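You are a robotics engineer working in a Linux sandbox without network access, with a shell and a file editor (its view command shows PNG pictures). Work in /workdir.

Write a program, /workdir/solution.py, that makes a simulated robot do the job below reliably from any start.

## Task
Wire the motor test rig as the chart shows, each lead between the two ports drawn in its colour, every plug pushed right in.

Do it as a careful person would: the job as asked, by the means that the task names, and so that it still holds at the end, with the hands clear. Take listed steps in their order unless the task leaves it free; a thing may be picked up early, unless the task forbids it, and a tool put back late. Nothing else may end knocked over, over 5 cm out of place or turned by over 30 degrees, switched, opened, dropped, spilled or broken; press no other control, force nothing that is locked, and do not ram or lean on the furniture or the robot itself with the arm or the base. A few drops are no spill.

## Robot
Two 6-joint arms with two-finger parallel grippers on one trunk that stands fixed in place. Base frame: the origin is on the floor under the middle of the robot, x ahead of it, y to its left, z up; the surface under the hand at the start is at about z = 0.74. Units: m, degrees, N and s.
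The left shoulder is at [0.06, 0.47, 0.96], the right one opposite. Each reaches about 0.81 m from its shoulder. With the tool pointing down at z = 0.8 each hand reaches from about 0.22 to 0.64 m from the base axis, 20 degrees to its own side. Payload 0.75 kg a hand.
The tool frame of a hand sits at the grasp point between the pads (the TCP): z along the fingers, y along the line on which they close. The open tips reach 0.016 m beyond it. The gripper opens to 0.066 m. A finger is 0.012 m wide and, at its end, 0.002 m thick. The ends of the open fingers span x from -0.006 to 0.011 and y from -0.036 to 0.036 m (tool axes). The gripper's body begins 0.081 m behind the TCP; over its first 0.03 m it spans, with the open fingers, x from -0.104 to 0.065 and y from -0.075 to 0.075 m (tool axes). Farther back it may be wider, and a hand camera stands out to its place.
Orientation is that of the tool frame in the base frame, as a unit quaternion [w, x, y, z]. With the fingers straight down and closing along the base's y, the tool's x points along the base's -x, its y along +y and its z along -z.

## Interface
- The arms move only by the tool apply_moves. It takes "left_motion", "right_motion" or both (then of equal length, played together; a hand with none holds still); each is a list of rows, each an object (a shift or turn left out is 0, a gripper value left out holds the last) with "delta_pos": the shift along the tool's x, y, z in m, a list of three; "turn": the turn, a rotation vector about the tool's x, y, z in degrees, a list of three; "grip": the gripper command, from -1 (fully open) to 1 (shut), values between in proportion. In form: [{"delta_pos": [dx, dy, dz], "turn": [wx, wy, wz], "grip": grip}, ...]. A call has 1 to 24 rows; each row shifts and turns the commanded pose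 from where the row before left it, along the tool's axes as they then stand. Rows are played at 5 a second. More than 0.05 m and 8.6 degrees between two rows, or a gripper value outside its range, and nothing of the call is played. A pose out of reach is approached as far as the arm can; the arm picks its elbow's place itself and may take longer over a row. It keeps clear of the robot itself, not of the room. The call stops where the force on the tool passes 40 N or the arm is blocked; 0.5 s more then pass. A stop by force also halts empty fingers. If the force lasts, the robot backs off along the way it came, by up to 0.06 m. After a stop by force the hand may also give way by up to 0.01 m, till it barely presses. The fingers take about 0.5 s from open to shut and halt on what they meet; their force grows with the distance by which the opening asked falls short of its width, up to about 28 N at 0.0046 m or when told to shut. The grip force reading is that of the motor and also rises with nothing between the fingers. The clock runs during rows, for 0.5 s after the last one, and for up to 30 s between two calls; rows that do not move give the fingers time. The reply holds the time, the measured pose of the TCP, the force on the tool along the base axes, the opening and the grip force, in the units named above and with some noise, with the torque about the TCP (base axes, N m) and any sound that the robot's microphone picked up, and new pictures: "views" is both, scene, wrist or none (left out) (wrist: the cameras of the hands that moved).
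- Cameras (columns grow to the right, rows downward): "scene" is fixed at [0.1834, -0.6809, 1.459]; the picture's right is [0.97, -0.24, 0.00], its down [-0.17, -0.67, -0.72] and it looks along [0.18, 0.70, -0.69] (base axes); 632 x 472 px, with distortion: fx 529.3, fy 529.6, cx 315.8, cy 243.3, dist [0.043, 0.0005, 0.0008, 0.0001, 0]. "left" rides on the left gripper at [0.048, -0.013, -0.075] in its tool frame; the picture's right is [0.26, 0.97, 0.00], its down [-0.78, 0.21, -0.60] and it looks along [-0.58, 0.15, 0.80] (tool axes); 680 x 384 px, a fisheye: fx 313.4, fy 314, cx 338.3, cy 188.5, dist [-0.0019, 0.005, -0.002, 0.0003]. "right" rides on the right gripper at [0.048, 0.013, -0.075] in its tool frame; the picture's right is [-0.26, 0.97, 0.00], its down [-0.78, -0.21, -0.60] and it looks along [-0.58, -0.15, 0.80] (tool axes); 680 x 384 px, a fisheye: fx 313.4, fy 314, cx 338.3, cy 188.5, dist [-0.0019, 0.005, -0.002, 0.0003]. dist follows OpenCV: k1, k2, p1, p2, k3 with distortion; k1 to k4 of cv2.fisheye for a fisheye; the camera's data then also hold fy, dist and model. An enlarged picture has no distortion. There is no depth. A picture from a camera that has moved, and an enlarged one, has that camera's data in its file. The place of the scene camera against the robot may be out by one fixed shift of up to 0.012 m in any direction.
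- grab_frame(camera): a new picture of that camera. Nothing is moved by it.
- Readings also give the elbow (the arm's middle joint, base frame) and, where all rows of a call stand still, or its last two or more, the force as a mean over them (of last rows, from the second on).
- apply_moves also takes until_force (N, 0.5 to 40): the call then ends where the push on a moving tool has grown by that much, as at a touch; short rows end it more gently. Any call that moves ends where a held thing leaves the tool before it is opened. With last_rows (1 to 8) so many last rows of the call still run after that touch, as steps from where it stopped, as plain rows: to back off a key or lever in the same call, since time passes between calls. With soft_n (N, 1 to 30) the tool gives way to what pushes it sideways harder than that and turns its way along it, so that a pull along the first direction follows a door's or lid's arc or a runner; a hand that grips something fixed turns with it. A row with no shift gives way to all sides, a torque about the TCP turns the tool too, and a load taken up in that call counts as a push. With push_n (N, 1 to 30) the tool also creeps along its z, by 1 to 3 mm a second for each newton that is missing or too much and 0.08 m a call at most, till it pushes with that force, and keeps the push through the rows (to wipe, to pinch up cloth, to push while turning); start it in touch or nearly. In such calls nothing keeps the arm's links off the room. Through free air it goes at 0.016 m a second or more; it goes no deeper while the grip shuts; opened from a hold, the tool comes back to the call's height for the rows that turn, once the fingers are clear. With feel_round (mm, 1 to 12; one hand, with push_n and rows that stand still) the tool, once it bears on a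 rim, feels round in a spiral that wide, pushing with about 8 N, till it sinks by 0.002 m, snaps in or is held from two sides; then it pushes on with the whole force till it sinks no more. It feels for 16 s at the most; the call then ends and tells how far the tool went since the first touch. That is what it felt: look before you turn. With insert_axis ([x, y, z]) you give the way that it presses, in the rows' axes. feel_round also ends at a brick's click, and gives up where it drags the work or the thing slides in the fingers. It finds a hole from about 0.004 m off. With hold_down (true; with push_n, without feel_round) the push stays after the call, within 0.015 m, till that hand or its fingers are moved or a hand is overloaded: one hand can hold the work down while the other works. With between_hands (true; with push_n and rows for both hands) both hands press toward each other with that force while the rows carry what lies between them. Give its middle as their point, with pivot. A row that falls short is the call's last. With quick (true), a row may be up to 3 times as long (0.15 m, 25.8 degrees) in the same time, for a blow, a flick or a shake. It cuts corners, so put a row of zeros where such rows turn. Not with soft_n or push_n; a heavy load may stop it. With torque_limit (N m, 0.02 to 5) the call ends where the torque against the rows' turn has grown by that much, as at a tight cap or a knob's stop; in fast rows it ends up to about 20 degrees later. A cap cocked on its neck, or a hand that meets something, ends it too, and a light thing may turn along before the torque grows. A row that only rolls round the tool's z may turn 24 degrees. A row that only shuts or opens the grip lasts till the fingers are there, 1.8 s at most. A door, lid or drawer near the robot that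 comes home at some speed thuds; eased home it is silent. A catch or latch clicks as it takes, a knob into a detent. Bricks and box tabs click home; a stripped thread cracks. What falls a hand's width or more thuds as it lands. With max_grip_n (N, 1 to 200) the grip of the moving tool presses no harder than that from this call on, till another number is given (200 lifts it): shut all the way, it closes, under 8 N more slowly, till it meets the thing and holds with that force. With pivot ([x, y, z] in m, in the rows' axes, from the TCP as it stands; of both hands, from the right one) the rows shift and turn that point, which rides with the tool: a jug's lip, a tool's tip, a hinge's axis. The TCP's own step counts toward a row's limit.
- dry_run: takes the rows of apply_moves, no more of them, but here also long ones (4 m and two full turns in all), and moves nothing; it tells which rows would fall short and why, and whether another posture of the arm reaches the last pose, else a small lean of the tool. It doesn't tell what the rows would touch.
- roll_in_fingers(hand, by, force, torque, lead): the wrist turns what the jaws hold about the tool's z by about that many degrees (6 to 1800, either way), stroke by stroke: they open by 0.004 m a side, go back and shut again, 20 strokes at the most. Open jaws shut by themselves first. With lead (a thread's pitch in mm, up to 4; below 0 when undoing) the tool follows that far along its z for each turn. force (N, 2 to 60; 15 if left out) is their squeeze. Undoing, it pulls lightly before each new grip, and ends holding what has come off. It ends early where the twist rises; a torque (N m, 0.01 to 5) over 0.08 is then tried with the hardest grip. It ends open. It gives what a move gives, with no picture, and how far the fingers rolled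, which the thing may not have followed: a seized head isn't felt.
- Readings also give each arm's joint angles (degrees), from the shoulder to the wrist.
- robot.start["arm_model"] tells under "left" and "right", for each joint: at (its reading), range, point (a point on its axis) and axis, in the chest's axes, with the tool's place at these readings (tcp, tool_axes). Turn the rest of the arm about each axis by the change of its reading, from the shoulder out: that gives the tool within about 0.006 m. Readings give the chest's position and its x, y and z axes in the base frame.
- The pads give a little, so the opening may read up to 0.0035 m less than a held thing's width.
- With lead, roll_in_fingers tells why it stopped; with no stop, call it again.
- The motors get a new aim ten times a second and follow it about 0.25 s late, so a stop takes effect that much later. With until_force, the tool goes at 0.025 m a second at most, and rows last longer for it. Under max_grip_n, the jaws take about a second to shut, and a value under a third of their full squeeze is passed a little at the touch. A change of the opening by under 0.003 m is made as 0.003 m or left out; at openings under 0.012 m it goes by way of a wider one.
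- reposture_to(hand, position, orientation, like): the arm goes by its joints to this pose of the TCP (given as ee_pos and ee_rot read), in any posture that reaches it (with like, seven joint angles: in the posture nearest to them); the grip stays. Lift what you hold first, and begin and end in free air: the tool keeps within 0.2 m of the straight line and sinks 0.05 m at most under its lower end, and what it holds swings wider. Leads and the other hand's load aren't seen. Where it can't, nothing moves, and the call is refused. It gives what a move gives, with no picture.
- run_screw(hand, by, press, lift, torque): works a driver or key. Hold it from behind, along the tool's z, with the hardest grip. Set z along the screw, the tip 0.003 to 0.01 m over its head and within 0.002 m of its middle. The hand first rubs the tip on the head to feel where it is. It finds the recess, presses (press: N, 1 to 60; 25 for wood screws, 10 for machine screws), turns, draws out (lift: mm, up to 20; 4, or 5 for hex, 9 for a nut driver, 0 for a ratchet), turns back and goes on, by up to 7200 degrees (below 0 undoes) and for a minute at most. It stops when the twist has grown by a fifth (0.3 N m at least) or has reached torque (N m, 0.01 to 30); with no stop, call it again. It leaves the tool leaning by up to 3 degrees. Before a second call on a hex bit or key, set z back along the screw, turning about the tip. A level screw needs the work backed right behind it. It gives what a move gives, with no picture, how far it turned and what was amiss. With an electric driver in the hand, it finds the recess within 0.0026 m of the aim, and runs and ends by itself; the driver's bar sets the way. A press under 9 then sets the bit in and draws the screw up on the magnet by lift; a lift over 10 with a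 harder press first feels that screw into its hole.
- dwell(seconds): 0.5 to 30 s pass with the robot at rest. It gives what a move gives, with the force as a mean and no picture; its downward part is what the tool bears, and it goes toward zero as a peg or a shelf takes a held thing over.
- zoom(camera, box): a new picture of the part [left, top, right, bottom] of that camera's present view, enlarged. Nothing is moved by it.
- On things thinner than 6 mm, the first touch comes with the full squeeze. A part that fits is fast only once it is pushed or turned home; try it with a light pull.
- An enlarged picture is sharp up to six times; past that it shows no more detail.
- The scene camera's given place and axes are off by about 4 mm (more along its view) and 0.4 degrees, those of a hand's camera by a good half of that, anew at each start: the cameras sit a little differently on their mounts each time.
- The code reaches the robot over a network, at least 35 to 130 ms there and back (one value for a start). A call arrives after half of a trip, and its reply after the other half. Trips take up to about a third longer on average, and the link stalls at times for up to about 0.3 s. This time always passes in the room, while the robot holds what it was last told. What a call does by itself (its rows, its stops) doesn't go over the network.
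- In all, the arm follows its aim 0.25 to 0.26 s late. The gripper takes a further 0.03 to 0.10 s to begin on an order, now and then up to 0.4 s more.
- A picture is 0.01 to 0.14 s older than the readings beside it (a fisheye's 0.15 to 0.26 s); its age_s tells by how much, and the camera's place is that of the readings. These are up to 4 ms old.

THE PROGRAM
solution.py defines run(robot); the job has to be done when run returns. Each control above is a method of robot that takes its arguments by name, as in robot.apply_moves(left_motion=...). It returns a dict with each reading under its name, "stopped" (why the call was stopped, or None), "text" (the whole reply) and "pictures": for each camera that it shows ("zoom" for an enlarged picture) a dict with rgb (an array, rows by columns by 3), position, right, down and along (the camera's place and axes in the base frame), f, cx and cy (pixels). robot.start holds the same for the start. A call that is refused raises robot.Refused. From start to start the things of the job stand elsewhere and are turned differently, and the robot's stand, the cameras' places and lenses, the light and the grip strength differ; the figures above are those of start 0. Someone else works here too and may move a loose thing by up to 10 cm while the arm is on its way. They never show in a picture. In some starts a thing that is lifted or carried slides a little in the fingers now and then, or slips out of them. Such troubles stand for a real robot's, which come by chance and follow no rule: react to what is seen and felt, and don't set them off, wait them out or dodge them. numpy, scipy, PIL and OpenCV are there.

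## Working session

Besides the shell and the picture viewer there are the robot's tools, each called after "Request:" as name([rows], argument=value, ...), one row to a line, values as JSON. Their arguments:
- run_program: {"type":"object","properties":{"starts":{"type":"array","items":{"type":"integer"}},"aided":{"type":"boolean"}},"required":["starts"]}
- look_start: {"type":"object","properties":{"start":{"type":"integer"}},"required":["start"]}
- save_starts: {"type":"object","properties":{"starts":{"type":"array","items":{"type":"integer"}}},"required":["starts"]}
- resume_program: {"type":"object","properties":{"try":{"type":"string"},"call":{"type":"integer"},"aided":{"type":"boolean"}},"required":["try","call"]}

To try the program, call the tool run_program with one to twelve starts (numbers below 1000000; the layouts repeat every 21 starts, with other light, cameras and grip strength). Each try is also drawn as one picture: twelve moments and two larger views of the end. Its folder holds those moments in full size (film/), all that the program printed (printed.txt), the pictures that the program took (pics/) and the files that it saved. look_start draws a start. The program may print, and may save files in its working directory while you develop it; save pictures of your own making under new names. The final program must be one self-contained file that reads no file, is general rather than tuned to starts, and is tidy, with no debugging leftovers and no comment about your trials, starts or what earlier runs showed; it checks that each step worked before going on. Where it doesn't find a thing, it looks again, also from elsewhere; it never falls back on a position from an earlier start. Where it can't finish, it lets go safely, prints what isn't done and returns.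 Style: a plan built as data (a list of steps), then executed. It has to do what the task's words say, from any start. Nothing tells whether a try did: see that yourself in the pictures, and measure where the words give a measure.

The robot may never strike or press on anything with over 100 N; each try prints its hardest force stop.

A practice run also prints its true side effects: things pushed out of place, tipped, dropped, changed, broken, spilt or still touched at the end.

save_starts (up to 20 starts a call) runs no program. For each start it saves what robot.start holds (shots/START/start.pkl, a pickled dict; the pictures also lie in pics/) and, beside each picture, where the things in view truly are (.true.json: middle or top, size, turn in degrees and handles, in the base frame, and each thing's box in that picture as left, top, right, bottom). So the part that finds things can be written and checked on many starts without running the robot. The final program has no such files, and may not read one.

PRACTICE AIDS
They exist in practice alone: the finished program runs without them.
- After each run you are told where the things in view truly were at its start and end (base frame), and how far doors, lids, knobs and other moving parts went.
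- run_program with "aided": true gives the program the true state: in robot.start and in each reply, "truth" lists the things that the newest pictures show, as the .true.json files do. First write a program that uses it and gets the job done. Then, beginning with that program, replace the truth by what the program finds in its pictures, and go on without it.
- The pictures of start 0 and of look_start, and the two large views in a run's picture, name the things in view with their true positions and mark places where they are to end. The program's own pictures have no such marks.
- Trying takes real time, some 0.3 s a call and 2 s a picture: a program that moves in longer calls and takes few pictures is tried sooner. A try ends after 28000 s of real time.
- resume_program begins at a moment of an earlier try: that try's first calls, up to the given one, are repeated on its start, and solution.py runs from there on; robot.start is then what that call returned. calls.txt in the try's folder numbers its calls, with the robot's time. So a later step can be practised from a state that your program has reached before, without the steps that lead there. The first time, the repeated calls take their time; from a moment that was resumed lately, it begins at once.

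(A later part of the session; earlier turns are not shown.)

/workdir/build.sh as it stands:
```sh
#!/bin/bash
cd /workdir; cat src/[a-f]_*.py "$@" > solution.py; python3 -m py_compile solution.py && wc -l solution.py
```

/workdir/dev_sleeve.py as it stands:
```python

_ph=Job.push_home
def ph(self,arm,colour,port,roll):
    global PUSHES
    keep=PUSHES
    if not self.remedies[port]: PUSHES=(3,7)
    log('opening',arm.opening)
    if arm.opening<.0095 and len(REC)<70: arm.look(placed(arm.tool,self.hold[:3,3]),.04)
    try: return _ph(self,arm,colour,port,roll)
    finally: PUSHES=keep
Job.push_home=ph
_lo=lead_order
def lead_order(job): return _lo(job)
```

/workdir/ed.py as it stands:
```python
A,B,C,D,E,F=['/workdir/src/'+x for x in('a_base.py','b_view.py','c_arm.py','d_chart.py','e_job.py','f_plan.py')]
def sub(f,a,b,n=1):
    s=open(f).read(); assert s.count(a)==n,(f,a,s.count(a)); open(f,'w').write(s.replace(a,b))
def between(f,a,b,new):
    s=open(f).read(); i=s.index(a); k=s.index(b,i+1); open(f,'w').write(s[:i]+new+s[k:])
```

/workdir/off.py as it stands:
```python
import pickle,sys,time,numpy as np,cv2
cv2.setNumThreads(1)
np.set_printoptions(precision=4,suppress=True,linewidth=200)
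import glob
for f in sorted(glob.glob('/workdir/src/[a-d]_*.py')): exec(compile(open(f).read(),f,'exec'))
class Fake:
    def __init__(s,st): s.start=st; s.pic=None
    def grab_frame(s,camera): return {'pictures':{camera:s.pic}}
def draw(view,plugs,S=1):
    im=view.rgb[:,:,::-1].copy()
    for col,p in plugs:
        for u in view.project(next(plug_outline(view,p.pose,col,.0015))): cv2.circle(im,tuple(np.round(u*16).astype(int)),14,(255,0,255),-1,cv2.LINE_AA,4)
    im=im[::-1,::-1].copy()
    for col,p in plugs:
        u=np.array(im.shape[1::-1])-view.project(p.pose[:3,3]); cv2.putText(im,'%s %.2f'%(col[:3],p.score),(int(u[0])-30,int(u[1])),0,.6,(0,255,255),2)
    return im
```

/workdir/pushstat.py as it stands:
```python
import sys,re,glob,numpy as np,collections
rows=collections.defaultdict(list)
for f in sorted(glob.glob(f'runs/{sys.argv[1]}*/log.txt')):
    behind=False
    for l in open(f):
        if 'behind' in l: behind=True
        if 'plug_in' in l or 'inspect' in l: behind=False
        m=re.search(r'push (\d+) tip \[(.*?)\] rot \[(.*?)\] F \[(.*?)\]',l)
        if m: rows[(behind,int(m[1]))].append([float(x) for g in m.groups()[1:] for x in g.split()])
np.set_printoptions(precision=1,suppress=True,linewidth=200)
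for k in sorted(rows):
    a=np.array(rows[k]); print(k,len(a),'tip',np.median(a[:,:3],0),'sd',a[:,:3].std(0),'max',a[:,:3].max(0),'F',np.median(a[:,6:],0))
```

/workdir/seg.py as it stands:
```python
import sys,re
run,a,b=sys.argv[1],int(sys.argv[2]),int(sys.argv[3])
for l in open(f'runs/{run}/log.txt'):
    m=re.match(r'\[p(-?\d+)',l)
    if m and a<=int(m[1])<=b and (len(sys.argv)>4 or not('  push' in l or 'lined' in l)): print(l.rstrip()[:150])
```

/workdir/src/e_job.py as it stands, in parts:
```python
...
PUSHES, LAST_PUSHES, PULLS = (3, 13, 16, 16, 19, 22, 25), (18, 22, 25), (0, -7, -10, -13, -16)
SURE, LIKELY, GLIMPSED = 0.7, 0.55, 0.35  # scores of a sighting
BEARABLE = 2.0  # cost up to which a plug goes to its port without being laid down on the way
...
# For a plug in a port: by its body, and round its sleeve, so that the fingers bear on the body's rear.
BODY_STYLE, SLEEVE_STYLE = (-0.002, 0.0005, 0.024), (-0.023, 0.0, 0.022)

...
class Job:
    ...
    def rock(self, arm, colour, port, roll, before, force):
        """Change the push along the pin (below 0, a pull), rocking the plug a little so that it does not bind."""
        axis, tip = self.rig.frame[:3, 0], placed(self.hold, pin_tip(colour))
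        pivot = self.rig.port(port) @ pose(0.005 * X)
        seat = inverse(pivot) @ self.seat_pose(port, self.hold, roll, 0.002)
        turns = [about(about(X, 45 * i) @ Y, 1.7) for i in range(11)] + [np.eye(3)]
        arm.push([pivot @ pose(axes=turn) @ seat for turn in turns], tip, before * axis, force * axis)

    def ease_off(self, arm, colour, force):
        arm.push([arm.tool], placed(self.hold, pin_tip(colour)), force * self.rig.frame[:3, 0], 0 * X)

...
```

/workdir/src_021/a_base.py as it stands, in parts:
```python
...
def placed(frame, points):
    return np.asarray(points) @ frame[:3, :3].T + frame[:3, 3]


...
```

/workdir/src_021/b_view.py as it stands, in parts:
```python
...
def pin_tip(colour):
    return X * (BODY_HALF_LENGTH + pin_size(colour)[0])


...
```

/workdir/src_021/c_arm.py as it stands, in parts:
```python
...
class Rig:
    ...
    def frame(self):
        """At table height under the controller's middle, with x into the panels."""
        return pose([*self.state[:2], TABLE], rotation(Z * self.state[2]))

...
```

```bash
cd /workdir; cat > e23.py <<'EOF'
from ed import *
sub(E,"(-0.023, 0.0, 0.022)","(-0.023, -0.006, 0.022)")
sub(E,"""        axis, tip = self.rig.frame[:3, 0], placed(self.hold, pin_tip(colour))
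        pivot""","""        axis, tip = self.rig.frame @ PUSH_WAY, placed(self.hold, pin_tip(colour))
        pivot""".replace("self.rig.frame @ PUSH_WAY","self.rig.frame[:3, :3] @ PUSH_WAY"))
sub(E,"force * self.rig.frame[:3, 0], 0 * X)","force * self.rig.frame[:3, :3] @ PUSH_WAY, 0 * X)")
sub(E,"SURE, LIKELY, GLIMPSED =","PUSH_WAY = X - 0.2 * Z  # aimed a little down, since a hand that pushes tends to climb\nSURE, LIKELY, GLIMPSED =")
EOF
python3 e23.py; ./build.sh dev.py dev_sleeve.py
```

```text
1938 solution.py
```

Request:
run_program(starts=[55,48])

```text
start 55: the program ran to its end; ended at 1509 s after 860 calls; force stops 0; side effects: none; picture: runs/024_start55/film.png
truly, at the start (base frame, m): red test lead middle [0.3, 0.47, 0.743]; red plug middle [0.423, 0.48, 0.746], turned -98.0 degrees; red plug middle [0.415, 0.426, 0.746], turned -98.0 degrees; black test lead middle [0.264, 0.18, 0.744]; black plug middle [0.385, 0.161, 0.746], turned -111.0 degrees; black plug middle [0.365, 0.11, 0.746], turned -113.0 degrees; white test lead middle [0.31, 0.003, 0.743]; white plug middle [0.427, -0.033, 0.746], turned -120.0 degrees; white plug middle [0.4, -0.08, 0.746], turned -120.0 degrees; yellow test lead middle [0.281, 0.252, 0.744]; yellow plug middle [0.4, 0.29, 0.746], turned -85.0 degrees; yellow plug middle [0.401, 0.236, 0.746], turned -85.0 degrees; blue test lead middle [0.283, -0.153, 0.743]; blue plug middle [0.406, -0.149, 0.746], turned -101.0 degrees; blue plug middle [0.396, -0.202, 0.746], turned -101.0 degrees; green test lead middle [0.311, 0.062, 0.745]
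truly, at the end (base frame, m): red test lead middle [0.371, 0.259, 0.763]; red plug middle [0.477, 0.365, 0.785], turned -90.0 degrees; red plug middle [0.477, 0.155, 0.785], turned -90.0 degrees; black test lead middle [0.372, 0.231, 0.766]; black plug middle [0.477, 0.122, 0.785], turned -91.0 degrees; black plug middle [0.477, 0.325, 0.785], turned 90.0 degrees; white test lead middle [0.371, 0.137, 0.767]; white plug middle [0.476, 0.23, 0.785], turned -90.0 degrees; white plug middle [0.476, 0.089, 0.785], turned -90.0 degrees; yellow test lead middle [0.365, -0.001, 0.768]; yellow plug middle [0.477, 0.056, 0.785], turned -90.0 degrees; yellow plug middle [0.477, -0.092, 0.785], turned -91.0 degrees; blue test lead middle [0.367, -0.068, 0.763]; blue plug middle [0.477, 0.023, 0.785], turned -90.0 degrees; blue plug middle [0.477, -0.158, 0.785], turned -90.0 degrees; green test lead middle [0.362, -0.071, 0.764]
seated [0, 1, 2, 3, 4, 5, 6, 7, 8, 9, 10, 11]

start 48: the program ran to its end; ended at 971 s after 591 calls; force stops 0; side effects: none; picture: runs/024_start48/film.png
truly, at the start (base frame, m): red test lead middle [0.37, 0.358, 0.743]; red plug middle [0.492, 0.344, 0.746], turned -109.0 degrees; red plug middle [0.474, 0.293, 0.746], turned -109.0 degrees; black test lead middle [0.326, 0.052, 0.743]; black plug middle [0.454, 0.05, 0.746], turned -101.0 degrees; black plug middle [0.431, 0.004, 0.746], turned -99.0 degrees; white test lead middle [0.355, -0.156, 0.743]; white plug middle [0.477, -0.16, 0.746], turned -105.0 degrees; white plug middle [0.463, -0.213, 0.746], turned -105.0 degrees; yellow test lead middle [0.3, 0.135, 0.743]; yellow plug middle [0.414, 0.18, 0.746], turned -81.0 degrees; yellow plug middle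 [0.422, 0.127, 0.746], turned -81.0 degrees; blue test lead middle [0.376, -0.362, 0.743]; blue plug middle [0.496, -0.336, 0.746], turned -91.0 degrees; blue plug middle [0.495, -0.39, 0.746], turned -91.0 degrees; green test lead middle [0.323, -0.055, 0.743]
truly, at the end (base frame, m): red test lead middle [0.421, 0.16, 0.764]; red plug middle [0.527, 0.265, 0.785], turned -90.0 degrees; red plug middle [0.527, 0.055, 0.785], turned -90.0 degrees; black test lead middle [0.42, 0.123, 0.763]; black plug middle [0.527, 0.225, 0.785], turned -90.0 degrees; black plug middle [0.527, 0.022, 0.785], turned -90.0 degrees; white test lead middle [0.413, 0.06, 0.763]; white plug middle [0.526, 0.129, 0.785], turned -89.0 degrees; white plug middle [0.526, -0.011, 0.785], turned -90.0 degrees; yellow test lead middle [0.423, -0.119, 0.774]; yellow plug middle [0.527, -0.192, 0.785], turned -90.0 degrees; yellow plug middle [0.527, -0.044, 0.785], turned 83.0 degrees; blue test lead middle [0.416, -0.164, 0.766]; blue plug middle [0.527, -0.077, 0.785], turned -90.0 degrees; blue plug middle [0.527, -0.258, 0.785], turned -90.0 degrees; green test lead middle [0.412, -0.166, 0.762]
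seated [0, 1, 2, 3, 4, 5, 6, 7, 8, 9, 10, 11]
```

```bash
cd /workdir; python3 pushstat.py 024; python3 summ.py 024 700; grep -h "inspect" runs/024*/log.txt | cut -c1-60 | head -70 | awk '{print $4,$5,$6,$7}' | tr '\n' ';'
```

```text
(False, 0) 34 tip [12.7  0.3 -1.2] sd [2.3 0.5 0.8] max [18.5  1.1  1.8] F [ 1. -4. -2.]
(False, 3) 30 tip [ 6.2  0.1 -1.1] sd [1.2 0.4 0.4] max [8.2 1.7 0.7] F [-12.    2.    0.5]
(False, 6) 2 tip [3.1 1.3 0.8] sd [0.4 0.4 0.8] max [3.5 1.7 1.6] F [-7.   0.   2.5]
(False, 7) 28 tip [12.8  0.1 -1.4] sd [1.  0.5 0.6] max [14.5  0.8  0.4] F [-4.5 -5.5  1. ]
(False, 9) 4 tip [3.3 1.6 2.4] sd [0.4 0.7 2. ] max [3.8 2.9 5.6] F [-6.  1.  2.]
(False, 10) 3 tip [11.6  0.5 -0.7] sd [2.5 0.3 0.5] max [13.8  0.6 -0.3] F [9. 1. 1.]
(False, 13) 8 tip [14.1  0.3 -1.1] sd [1.7 0.3 0.8] max [17.2  0.6 -0.4] F [-1.5 -5.  -2. ]
(False, 16) 5 tip [16.   0.  -1.3] sd [1.3 0.3 0.6] max [17.4  0.4 -0.9] F [-3. -5. -6.]
(False, 18) 4 tip [16.2  0.1 -1.2] sd [1.3 0.4 1. ] max [17.6  0.4 -0.2] F [-9.5 -6.  -1. ]
(False, 19) 3 tip [17.5  0.   0. ] sd [0.8 0.2 0.4] max [18.5  0.4  0. ] F [-1. -6. -8.]
(False, 22) 2 tip [18.6  0.7  1.2] sd [0.1 0.2 0.4] max [18.7  0.9  1.6] F [-0.5 -6.  -9. ]
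(True, 0) 24 tip [16.1  1.9 -0.7] sd [1.5 1.7 1.6] max [17.8  3.3  3.6] F [ 1.  -4.5 -1.5]
(True, 13) 24 tip [13.8  0.6 -1.1] sd [1.7 1.1 1.5] max [17.2  2.   1.2] F [-4.5 -7.  -1. ]
(True, 16) 21 tip [16.4  1.5 -0.8] sd [2.3 2.2 1.7] max [18.1  3.4  3.7] F [-12.  -6.   1.]
(True, 18) 21 tip [17.   1.7 -0.8] sd [1.  2.4 1.7] max [18.2  3.5  4. ] F [-7. -5. -1.]
(True, 19) 4 tip [13.9  0.1  1.1] sd [0.6 0.9 1.1] max [14.4  1.1  1.7] F [-25.   -6.5   8. ]
(True, 22) 2 tip [13.4  0.6 -0.2] sd [0.2 0.  1.1] max [13.7  0.6  0.8] F [-29.   -7.5   8.5]
(True, 25) 2 tip [13.8  0.4 -0.7] sd [0.2 0.2 1.1] max [14.   0.6  0.4] F [-31.5  -8.   10. ]
024_start48 end 971.2 s, 165 pics, 590 calls seated 12
   yel: P@25 SILENT@38 iOUT-3.9@39 BEHIND@39 *13 SILENT@49 iOUT-4.1@50 BEHIND@50 *16 | bla: SILENT@61 iOUT-4.5@62 BEHIND@62 *16 SILENT@71 iOUT-4.2@72 BEHIND@72 *13 | red: SILENT@81 iOUT-4.3@82 BEHIND@82 *16 SILENT@90 iOUT-4.3@91 BEHIND@91 *13 | whi: SILENT@101 iOUT-4.3@102 BEHIND@102 *19 SILENT@110 iOUT-4.9@111 BEHIND@111 *16 | gre: s5 SILENT@120 iOUT-4.@121 BEHIND@121 *13 s3 SILENT@130 iOUT-4.@131 BEHIND@131 SILENT@132 iOUT-4.4@133 *16 | blu: SILENT@142 iOUT-4.8@143 BEHIND@143 *16 SILENT@151 iOUT-4.4@152 BEHIND@152 *16 | gre: !! All leads are wired as the chart shows.@165
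024_start55 end 1509.0 s, 250 pics, 859 calls seated 12
   whi: SILENT@27 iOUT-4.3@28 BEHIND@28 *13 gone@37 AFRESH@47 pop@50 *13 AFRESH@55 pop@58 *13 s1 SILENT@70 iOUT-4.7@71 BEHIND@71 *16 | blu: SILENT@82 iOUT-3.8@83 BEHIND@83 *16 SILENT@93 iOUT-5.2@94 BEHIND@94 *16 | gre: SILENT@107 iOUT-4.@108 BEHIND@108 *16 SILENT@117 iOUT-4.3@118 BEHIND@118 SILENT@119 iOUT-4.5@120 *13 | yel: SILENT@130 iOUT-4.4@131 BEHIND@131 *16 reach@134 M@135 s3 M@140 s1 SILENT@151 iOUT-4.2@152 BEHIND@152 *16 | bla: SILENT@164 iOUT-4.3@165 BEHIND@165 *16 AFRESH@173 pop@176 *22 s3 OVER@191 AFRESH@193 pop@196 *19 EDGE0.87@209 SILENT@212 iOUT-4.4@213 BEHIND@213 *16 | red: SILENT@225 iOUT-5.@226 BEHIND@226 *13 s1 SILENT@236 iOUT-5.2@237 BEHIND@237 *16 | gre: !! All leads are wired as the chart shows.@250
[-3.9 0.2 -0.6] 0.72;[ 0.6 0.2 -0.6];[-4.1 -0.1 -0.7] 0.71;[ 0.3 0.3 -0.2];[-4.5 0.2 -0.1] 0.60;[ 0.2 0.1 -0.3];[-4.2 -0.1 -1. ];[ 0.4 0.3 -0.2];[-4.3 0. -0.5] 0.76;[0.1 0.2 0. ];[-4.3 0. -0.7] 0.75;[ 0.4 0.1 -0.1];[-4.3 0. -0.2] 0.76;[-0.4 0.2 -0.4] 0.76;[-4.9 -0.2 -0.2] 0.76;[ 0.2 -0.4 -0.1];[-4. 0.2 -0.4] 0.76;[ 0.4 0.1 -0.4];[-4. 0.1 -0.9] 0.74;[-4.4 0.1 -0.6] 0.72;[ 0.6 0.1 -0.6];[-4.8 0.2 -0.5] 0.73;[ 0.8 0.9 -0.4];[-4.4 0.4 -0.3] 0.77;[-0.3 0.5 -0.4] 0.74;[ 1.2 -0.1 0.6];[ 0.2 0.2 -0.3];[ 0.4 0.2 -0.5];[ 0.2 0.2 -0.2];[ 0.1 -0.3 -0.3];[ 0.9 0.5 -0.2];[-0.5 -0.9 -0.7] 0.74;[ 1.2 -0.7 -0.4];[ 0.5 0.3 -0.5];[ 0.7 -0.4 -0.5];[-0.1 0.4 -0.5] 0.73;[-4.3 0.2 -0.3] 0.80;[ 0.3 -0.1 -0.3];[ 0.2 -0. -0.3];[ 0.4 0.1 -0.4];[-0. 0.1 -0. ];[ 0.4 0.3 -0.4];[-4.7 0.1 -0.5] 0.75;[ 0.4 0.3 -0.4];[-3.8 0.3 -0.8] 0.73;[ 0.5 0.6 -0.3];[-5.2 -0. -0.7] 0.77;[ 1.2 -0.2 -0.9];[-4. 0.2 -1.1] 0.72;[ 0.4 0.8 -0.4];[-4.3 0.1 -0.5] 0.72;[-4.5 0.1 -0.6] 0.75;[ 0.5 -0.4 -0.7];[-4.4 0.2 -0.3] 0.71;[ 0.3 0.1 -0.4];[-4.2 0.4 -0.5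] 0.71;[ 0.2 0.9 -0.3];[-4.3 -0.2 -0.8] 0.75;[ 0.4 0.1 -0.3];[ 0.4 0.1 -0.4];[ 0.3 0.1 -0.7];[ 0.3 0.1 -0.6];[ 0.5 0.4 -0.;[-4.4 0.2 -0.9] 0.72;[ 0. 0.4 -0.1];[-5. 0.3 -0.5] 0.69;[ 0.3 -0.2 -0.3];[-5.2 -0.1 -1. ];[ 0.4 0. -0.4];[ 0.3 0.1 -0.4];
```

```bash
cd /workdir; python3 seg.py 024_start48 129 135 v | cut -c1-120; echo; python3 seg.py 024_start55 116 122 v | cut -c1-120;  python3 rec.py 024_start48 3 .6 130:133; cp v/a.png v/b.png
```

```text
[p130 c455]  lined tip [-6.2  0.2 -0. ] rot [ 0.   0.  -0.1] F [-6. -7.  2.]  [ 0.8 -0.1 17.7] [-0.  19.8 -0.7] 0.73 [8]
[p130 c456]   push 3 tip [ 6.4 -0.5 -0.8] rot [-0.3  0.1  0.2] F [-12.  -8.   0.]
[p130 c456] opening 0.0109
[p130 c457]   push 7 tip [13.3 -0.5 -1.2] rot [-0.1  0.3 -0.1] F [-14.  -8.   1.]
[p130 c458]   push 0 tip [13.1 -0.2 -1.1] rot [-0.3  0.3 -0.1] F [-7. -6.  1.]
[p130 c460] silent
[p131 c461]  inspect [-4.   0.1 -0.9] 0.74 port 8 [7, 8]
[p131 c461] behind
[p132 c467] opening 0.0061
[p132 c468]   push 13 tip [13.3  1.4  1.2] rot [0.4 0.3 0.1] F [-20.  -5.   7.]
[p132 c469]   push 16 tip [13.4  1.1  0.9] rot [ 0.6  0.4 -0.1] F [-20.  -2.   8.]
[p132 c470]   push 16 tip [13.4  0.9  1. ] rot [ 0.6  0.4 -0.1] F [-22.  -4.   7.]
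[p132 c471]   push 19 tip [13.6  0.9  0.8] rot [ 0.3  0.3 -0.1] F [-26.  -6.   8.]
[p132 c472]   push 22 tip [13.7  0.6  0.8] rot [ 0.5  0.3 -0.3] F [-27.  -4.   7.]
[p132 c473]   push 25 tip [14.   0.6  0.4] rot [ 0.6  0.7 -0.4] F [-30.  -5.   9.]
[p132 c474]   push 0 tip [13.2  1.4  0.6] rot [ 0.3  0.8 -0.3] F [-10.  -8.   5.]
[p132 c476] silent
[p133 c478]  inspect [-4.4  0.1 -0.6] 0.72 port 8 [7, 8]
[p134 c483] opening 0.0109
[p134 c484]   push 13 tip [13.7  0.1 -3.2] rot [ 0.2  0.5 -0. ] F [-17.  -5.   0.]
[p134 c485]   push 16 tip [17.4 -0.2 -2.7] rot [ 0.4 -0.1  0.2] F [-9.  4. -2.] snap
[p134 c486]   push 18 tip [17.6 -0.1 -2.6] rot [0.5 0.2 0.2] F [-12.   4.  -1.]
[p134 c487]   push 0 tip [17.4  0.4 -2.6] rot [ 0.4  0.  -0.1] F [-7. -5.  2.]
[p135 c490]  inspect [ 0.6  0.1 -0.6] 0.71 port 8 [7]
[p135 c490] === wire blue

[p117 c384]  lined tip [-3.3 -0.2  1.1] rot [ 6.  -0.2  0.1] F [-7. -8.  2.]  [ 3.5  0.  14.9] [-0.4 30.8 -0.4] 0.76 [8]
[p117 c385]   push 3 tip [ 6.6  0.  -0.9] rot [ 6.3  0.3 -0.3] F [-12. -11.   2.]
[p117 c385] opening 0.0111
[p117 c386]   push 7 tip [12.5  0.5 -1.8] rot [6.7 0.4 0.1] F [-14.  -9.   4.]
[p117 c387]   push 0 tip [12.2  0.7 -1.7] rot [ 6.6  0.5 -0.2] F [-6. -9.  3.]
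[p117 c389] silent
[p118 c390]  inspect [-4.3  0.1 -0.5] 0.72 port 8 [8]
[p118 c390] behind
[p119 c396] opening 0.0065
[p119 c397]   push 13 tip [12.3  1.9 -0.6] rot [ 0.4  0.4 -0.7] F [-22. -13.   8.]
[p119 c398]   push 16 tip [12.6  1.7 -0.9] rot [ 0.4  0.6 -0.5] F [-24. -11.   8.]
[p119 c399]   push 16 tip [12.7  1.6 -0.9] rot [ 0.4  0.5 -0.5] F [-21.  -6.   6.]
[p119 c400]   push 19 tip [13.   1.1 -1.1] rot [ 0.5  0.7 -0.6] F [-27. -10.  10.]
[p119 c401]   push 22 tip [13.2  0.6 -1.3] rot [ 0.3  0.6 -1. ] F [-31. -11.  10.]
[p119 c402]   push 25 tip [13.5  0.2 -1.8] rot [ 0.4  0.7 -1.2] F [-33. -11.  11.]
[p119 c403]   push 0 tip [12.3  2.  -0.9] rot [ 0.   0.6 -1.6] F [-10. -14.   5.]
[p119 c405] silent
[p120 c407]  inspect [-4.5  0.1 -0.6] 0.75 port 8 [8]
[p121 c412] opening 0.0111
[p121 c413]   push 13 tip [17.2 -0.4 -1.8] rot [ 0.4 -0.3  0.3] F [-14.  -5.   2.] snap
[p121 c414]   push 18 tip [17.5 -0.6 -1.9] rot [0.3 0.1 0.2] F [-21.  -6.   2.]
[p121 c415]   push 0 tip [17.2  0.1 -1.7] rot [0.4 0.2 0.2] F [-4. -5.  3.]
[p122 c418]  inspect [ 0.5 -0.4 -0.7] 0.63 port 8 []
[p122 c418] === wire yellow
```

View /workdir/v/b.png

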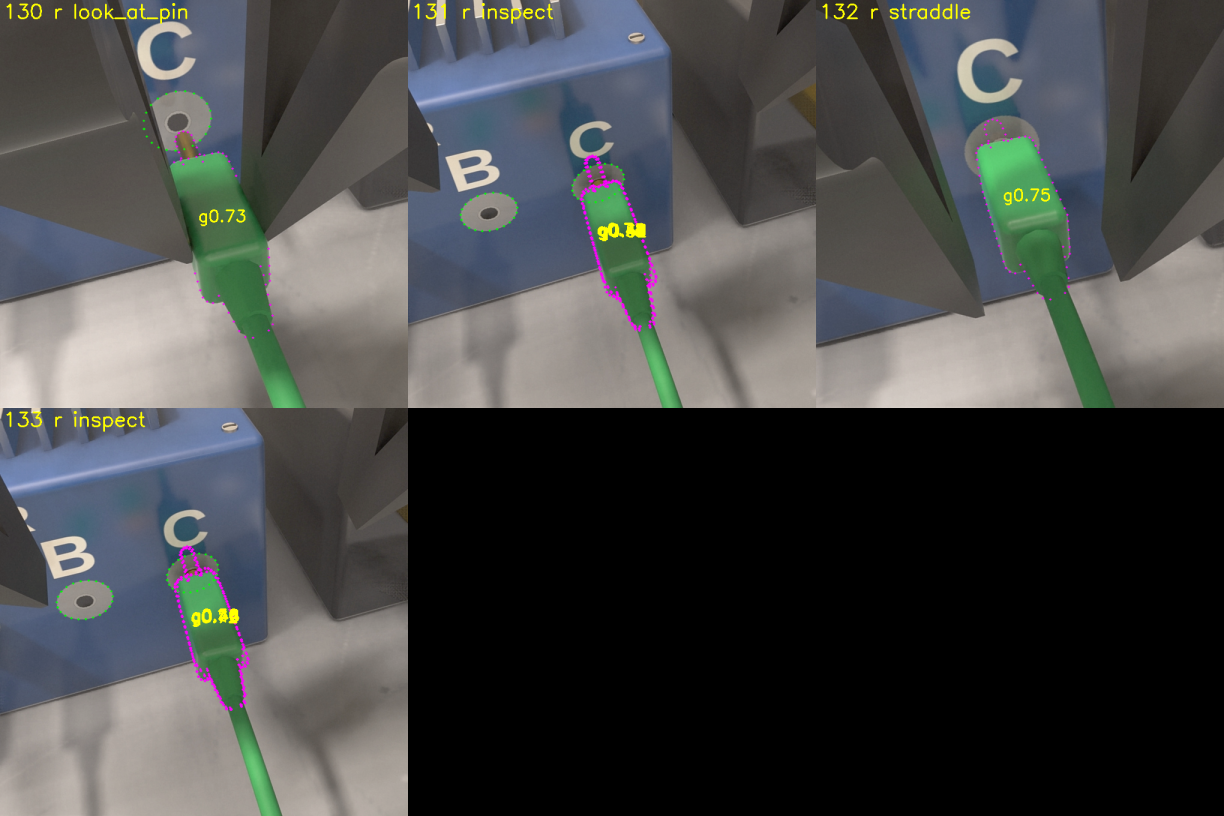

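```bash
cd /workdir; python3 - <<'EOF'
from ed import *
sub(E,"(-0.023, -0.006, 0.022)","(-0.023, -0.002, 0.022)")
sub('dev_sleeve.py',"if not self.remedies[port]:","if not self.remedies[port] and port==8:")
EOF
./build.sh dev.py dev_sleeve.py
```

```text
1938 solution.py
```

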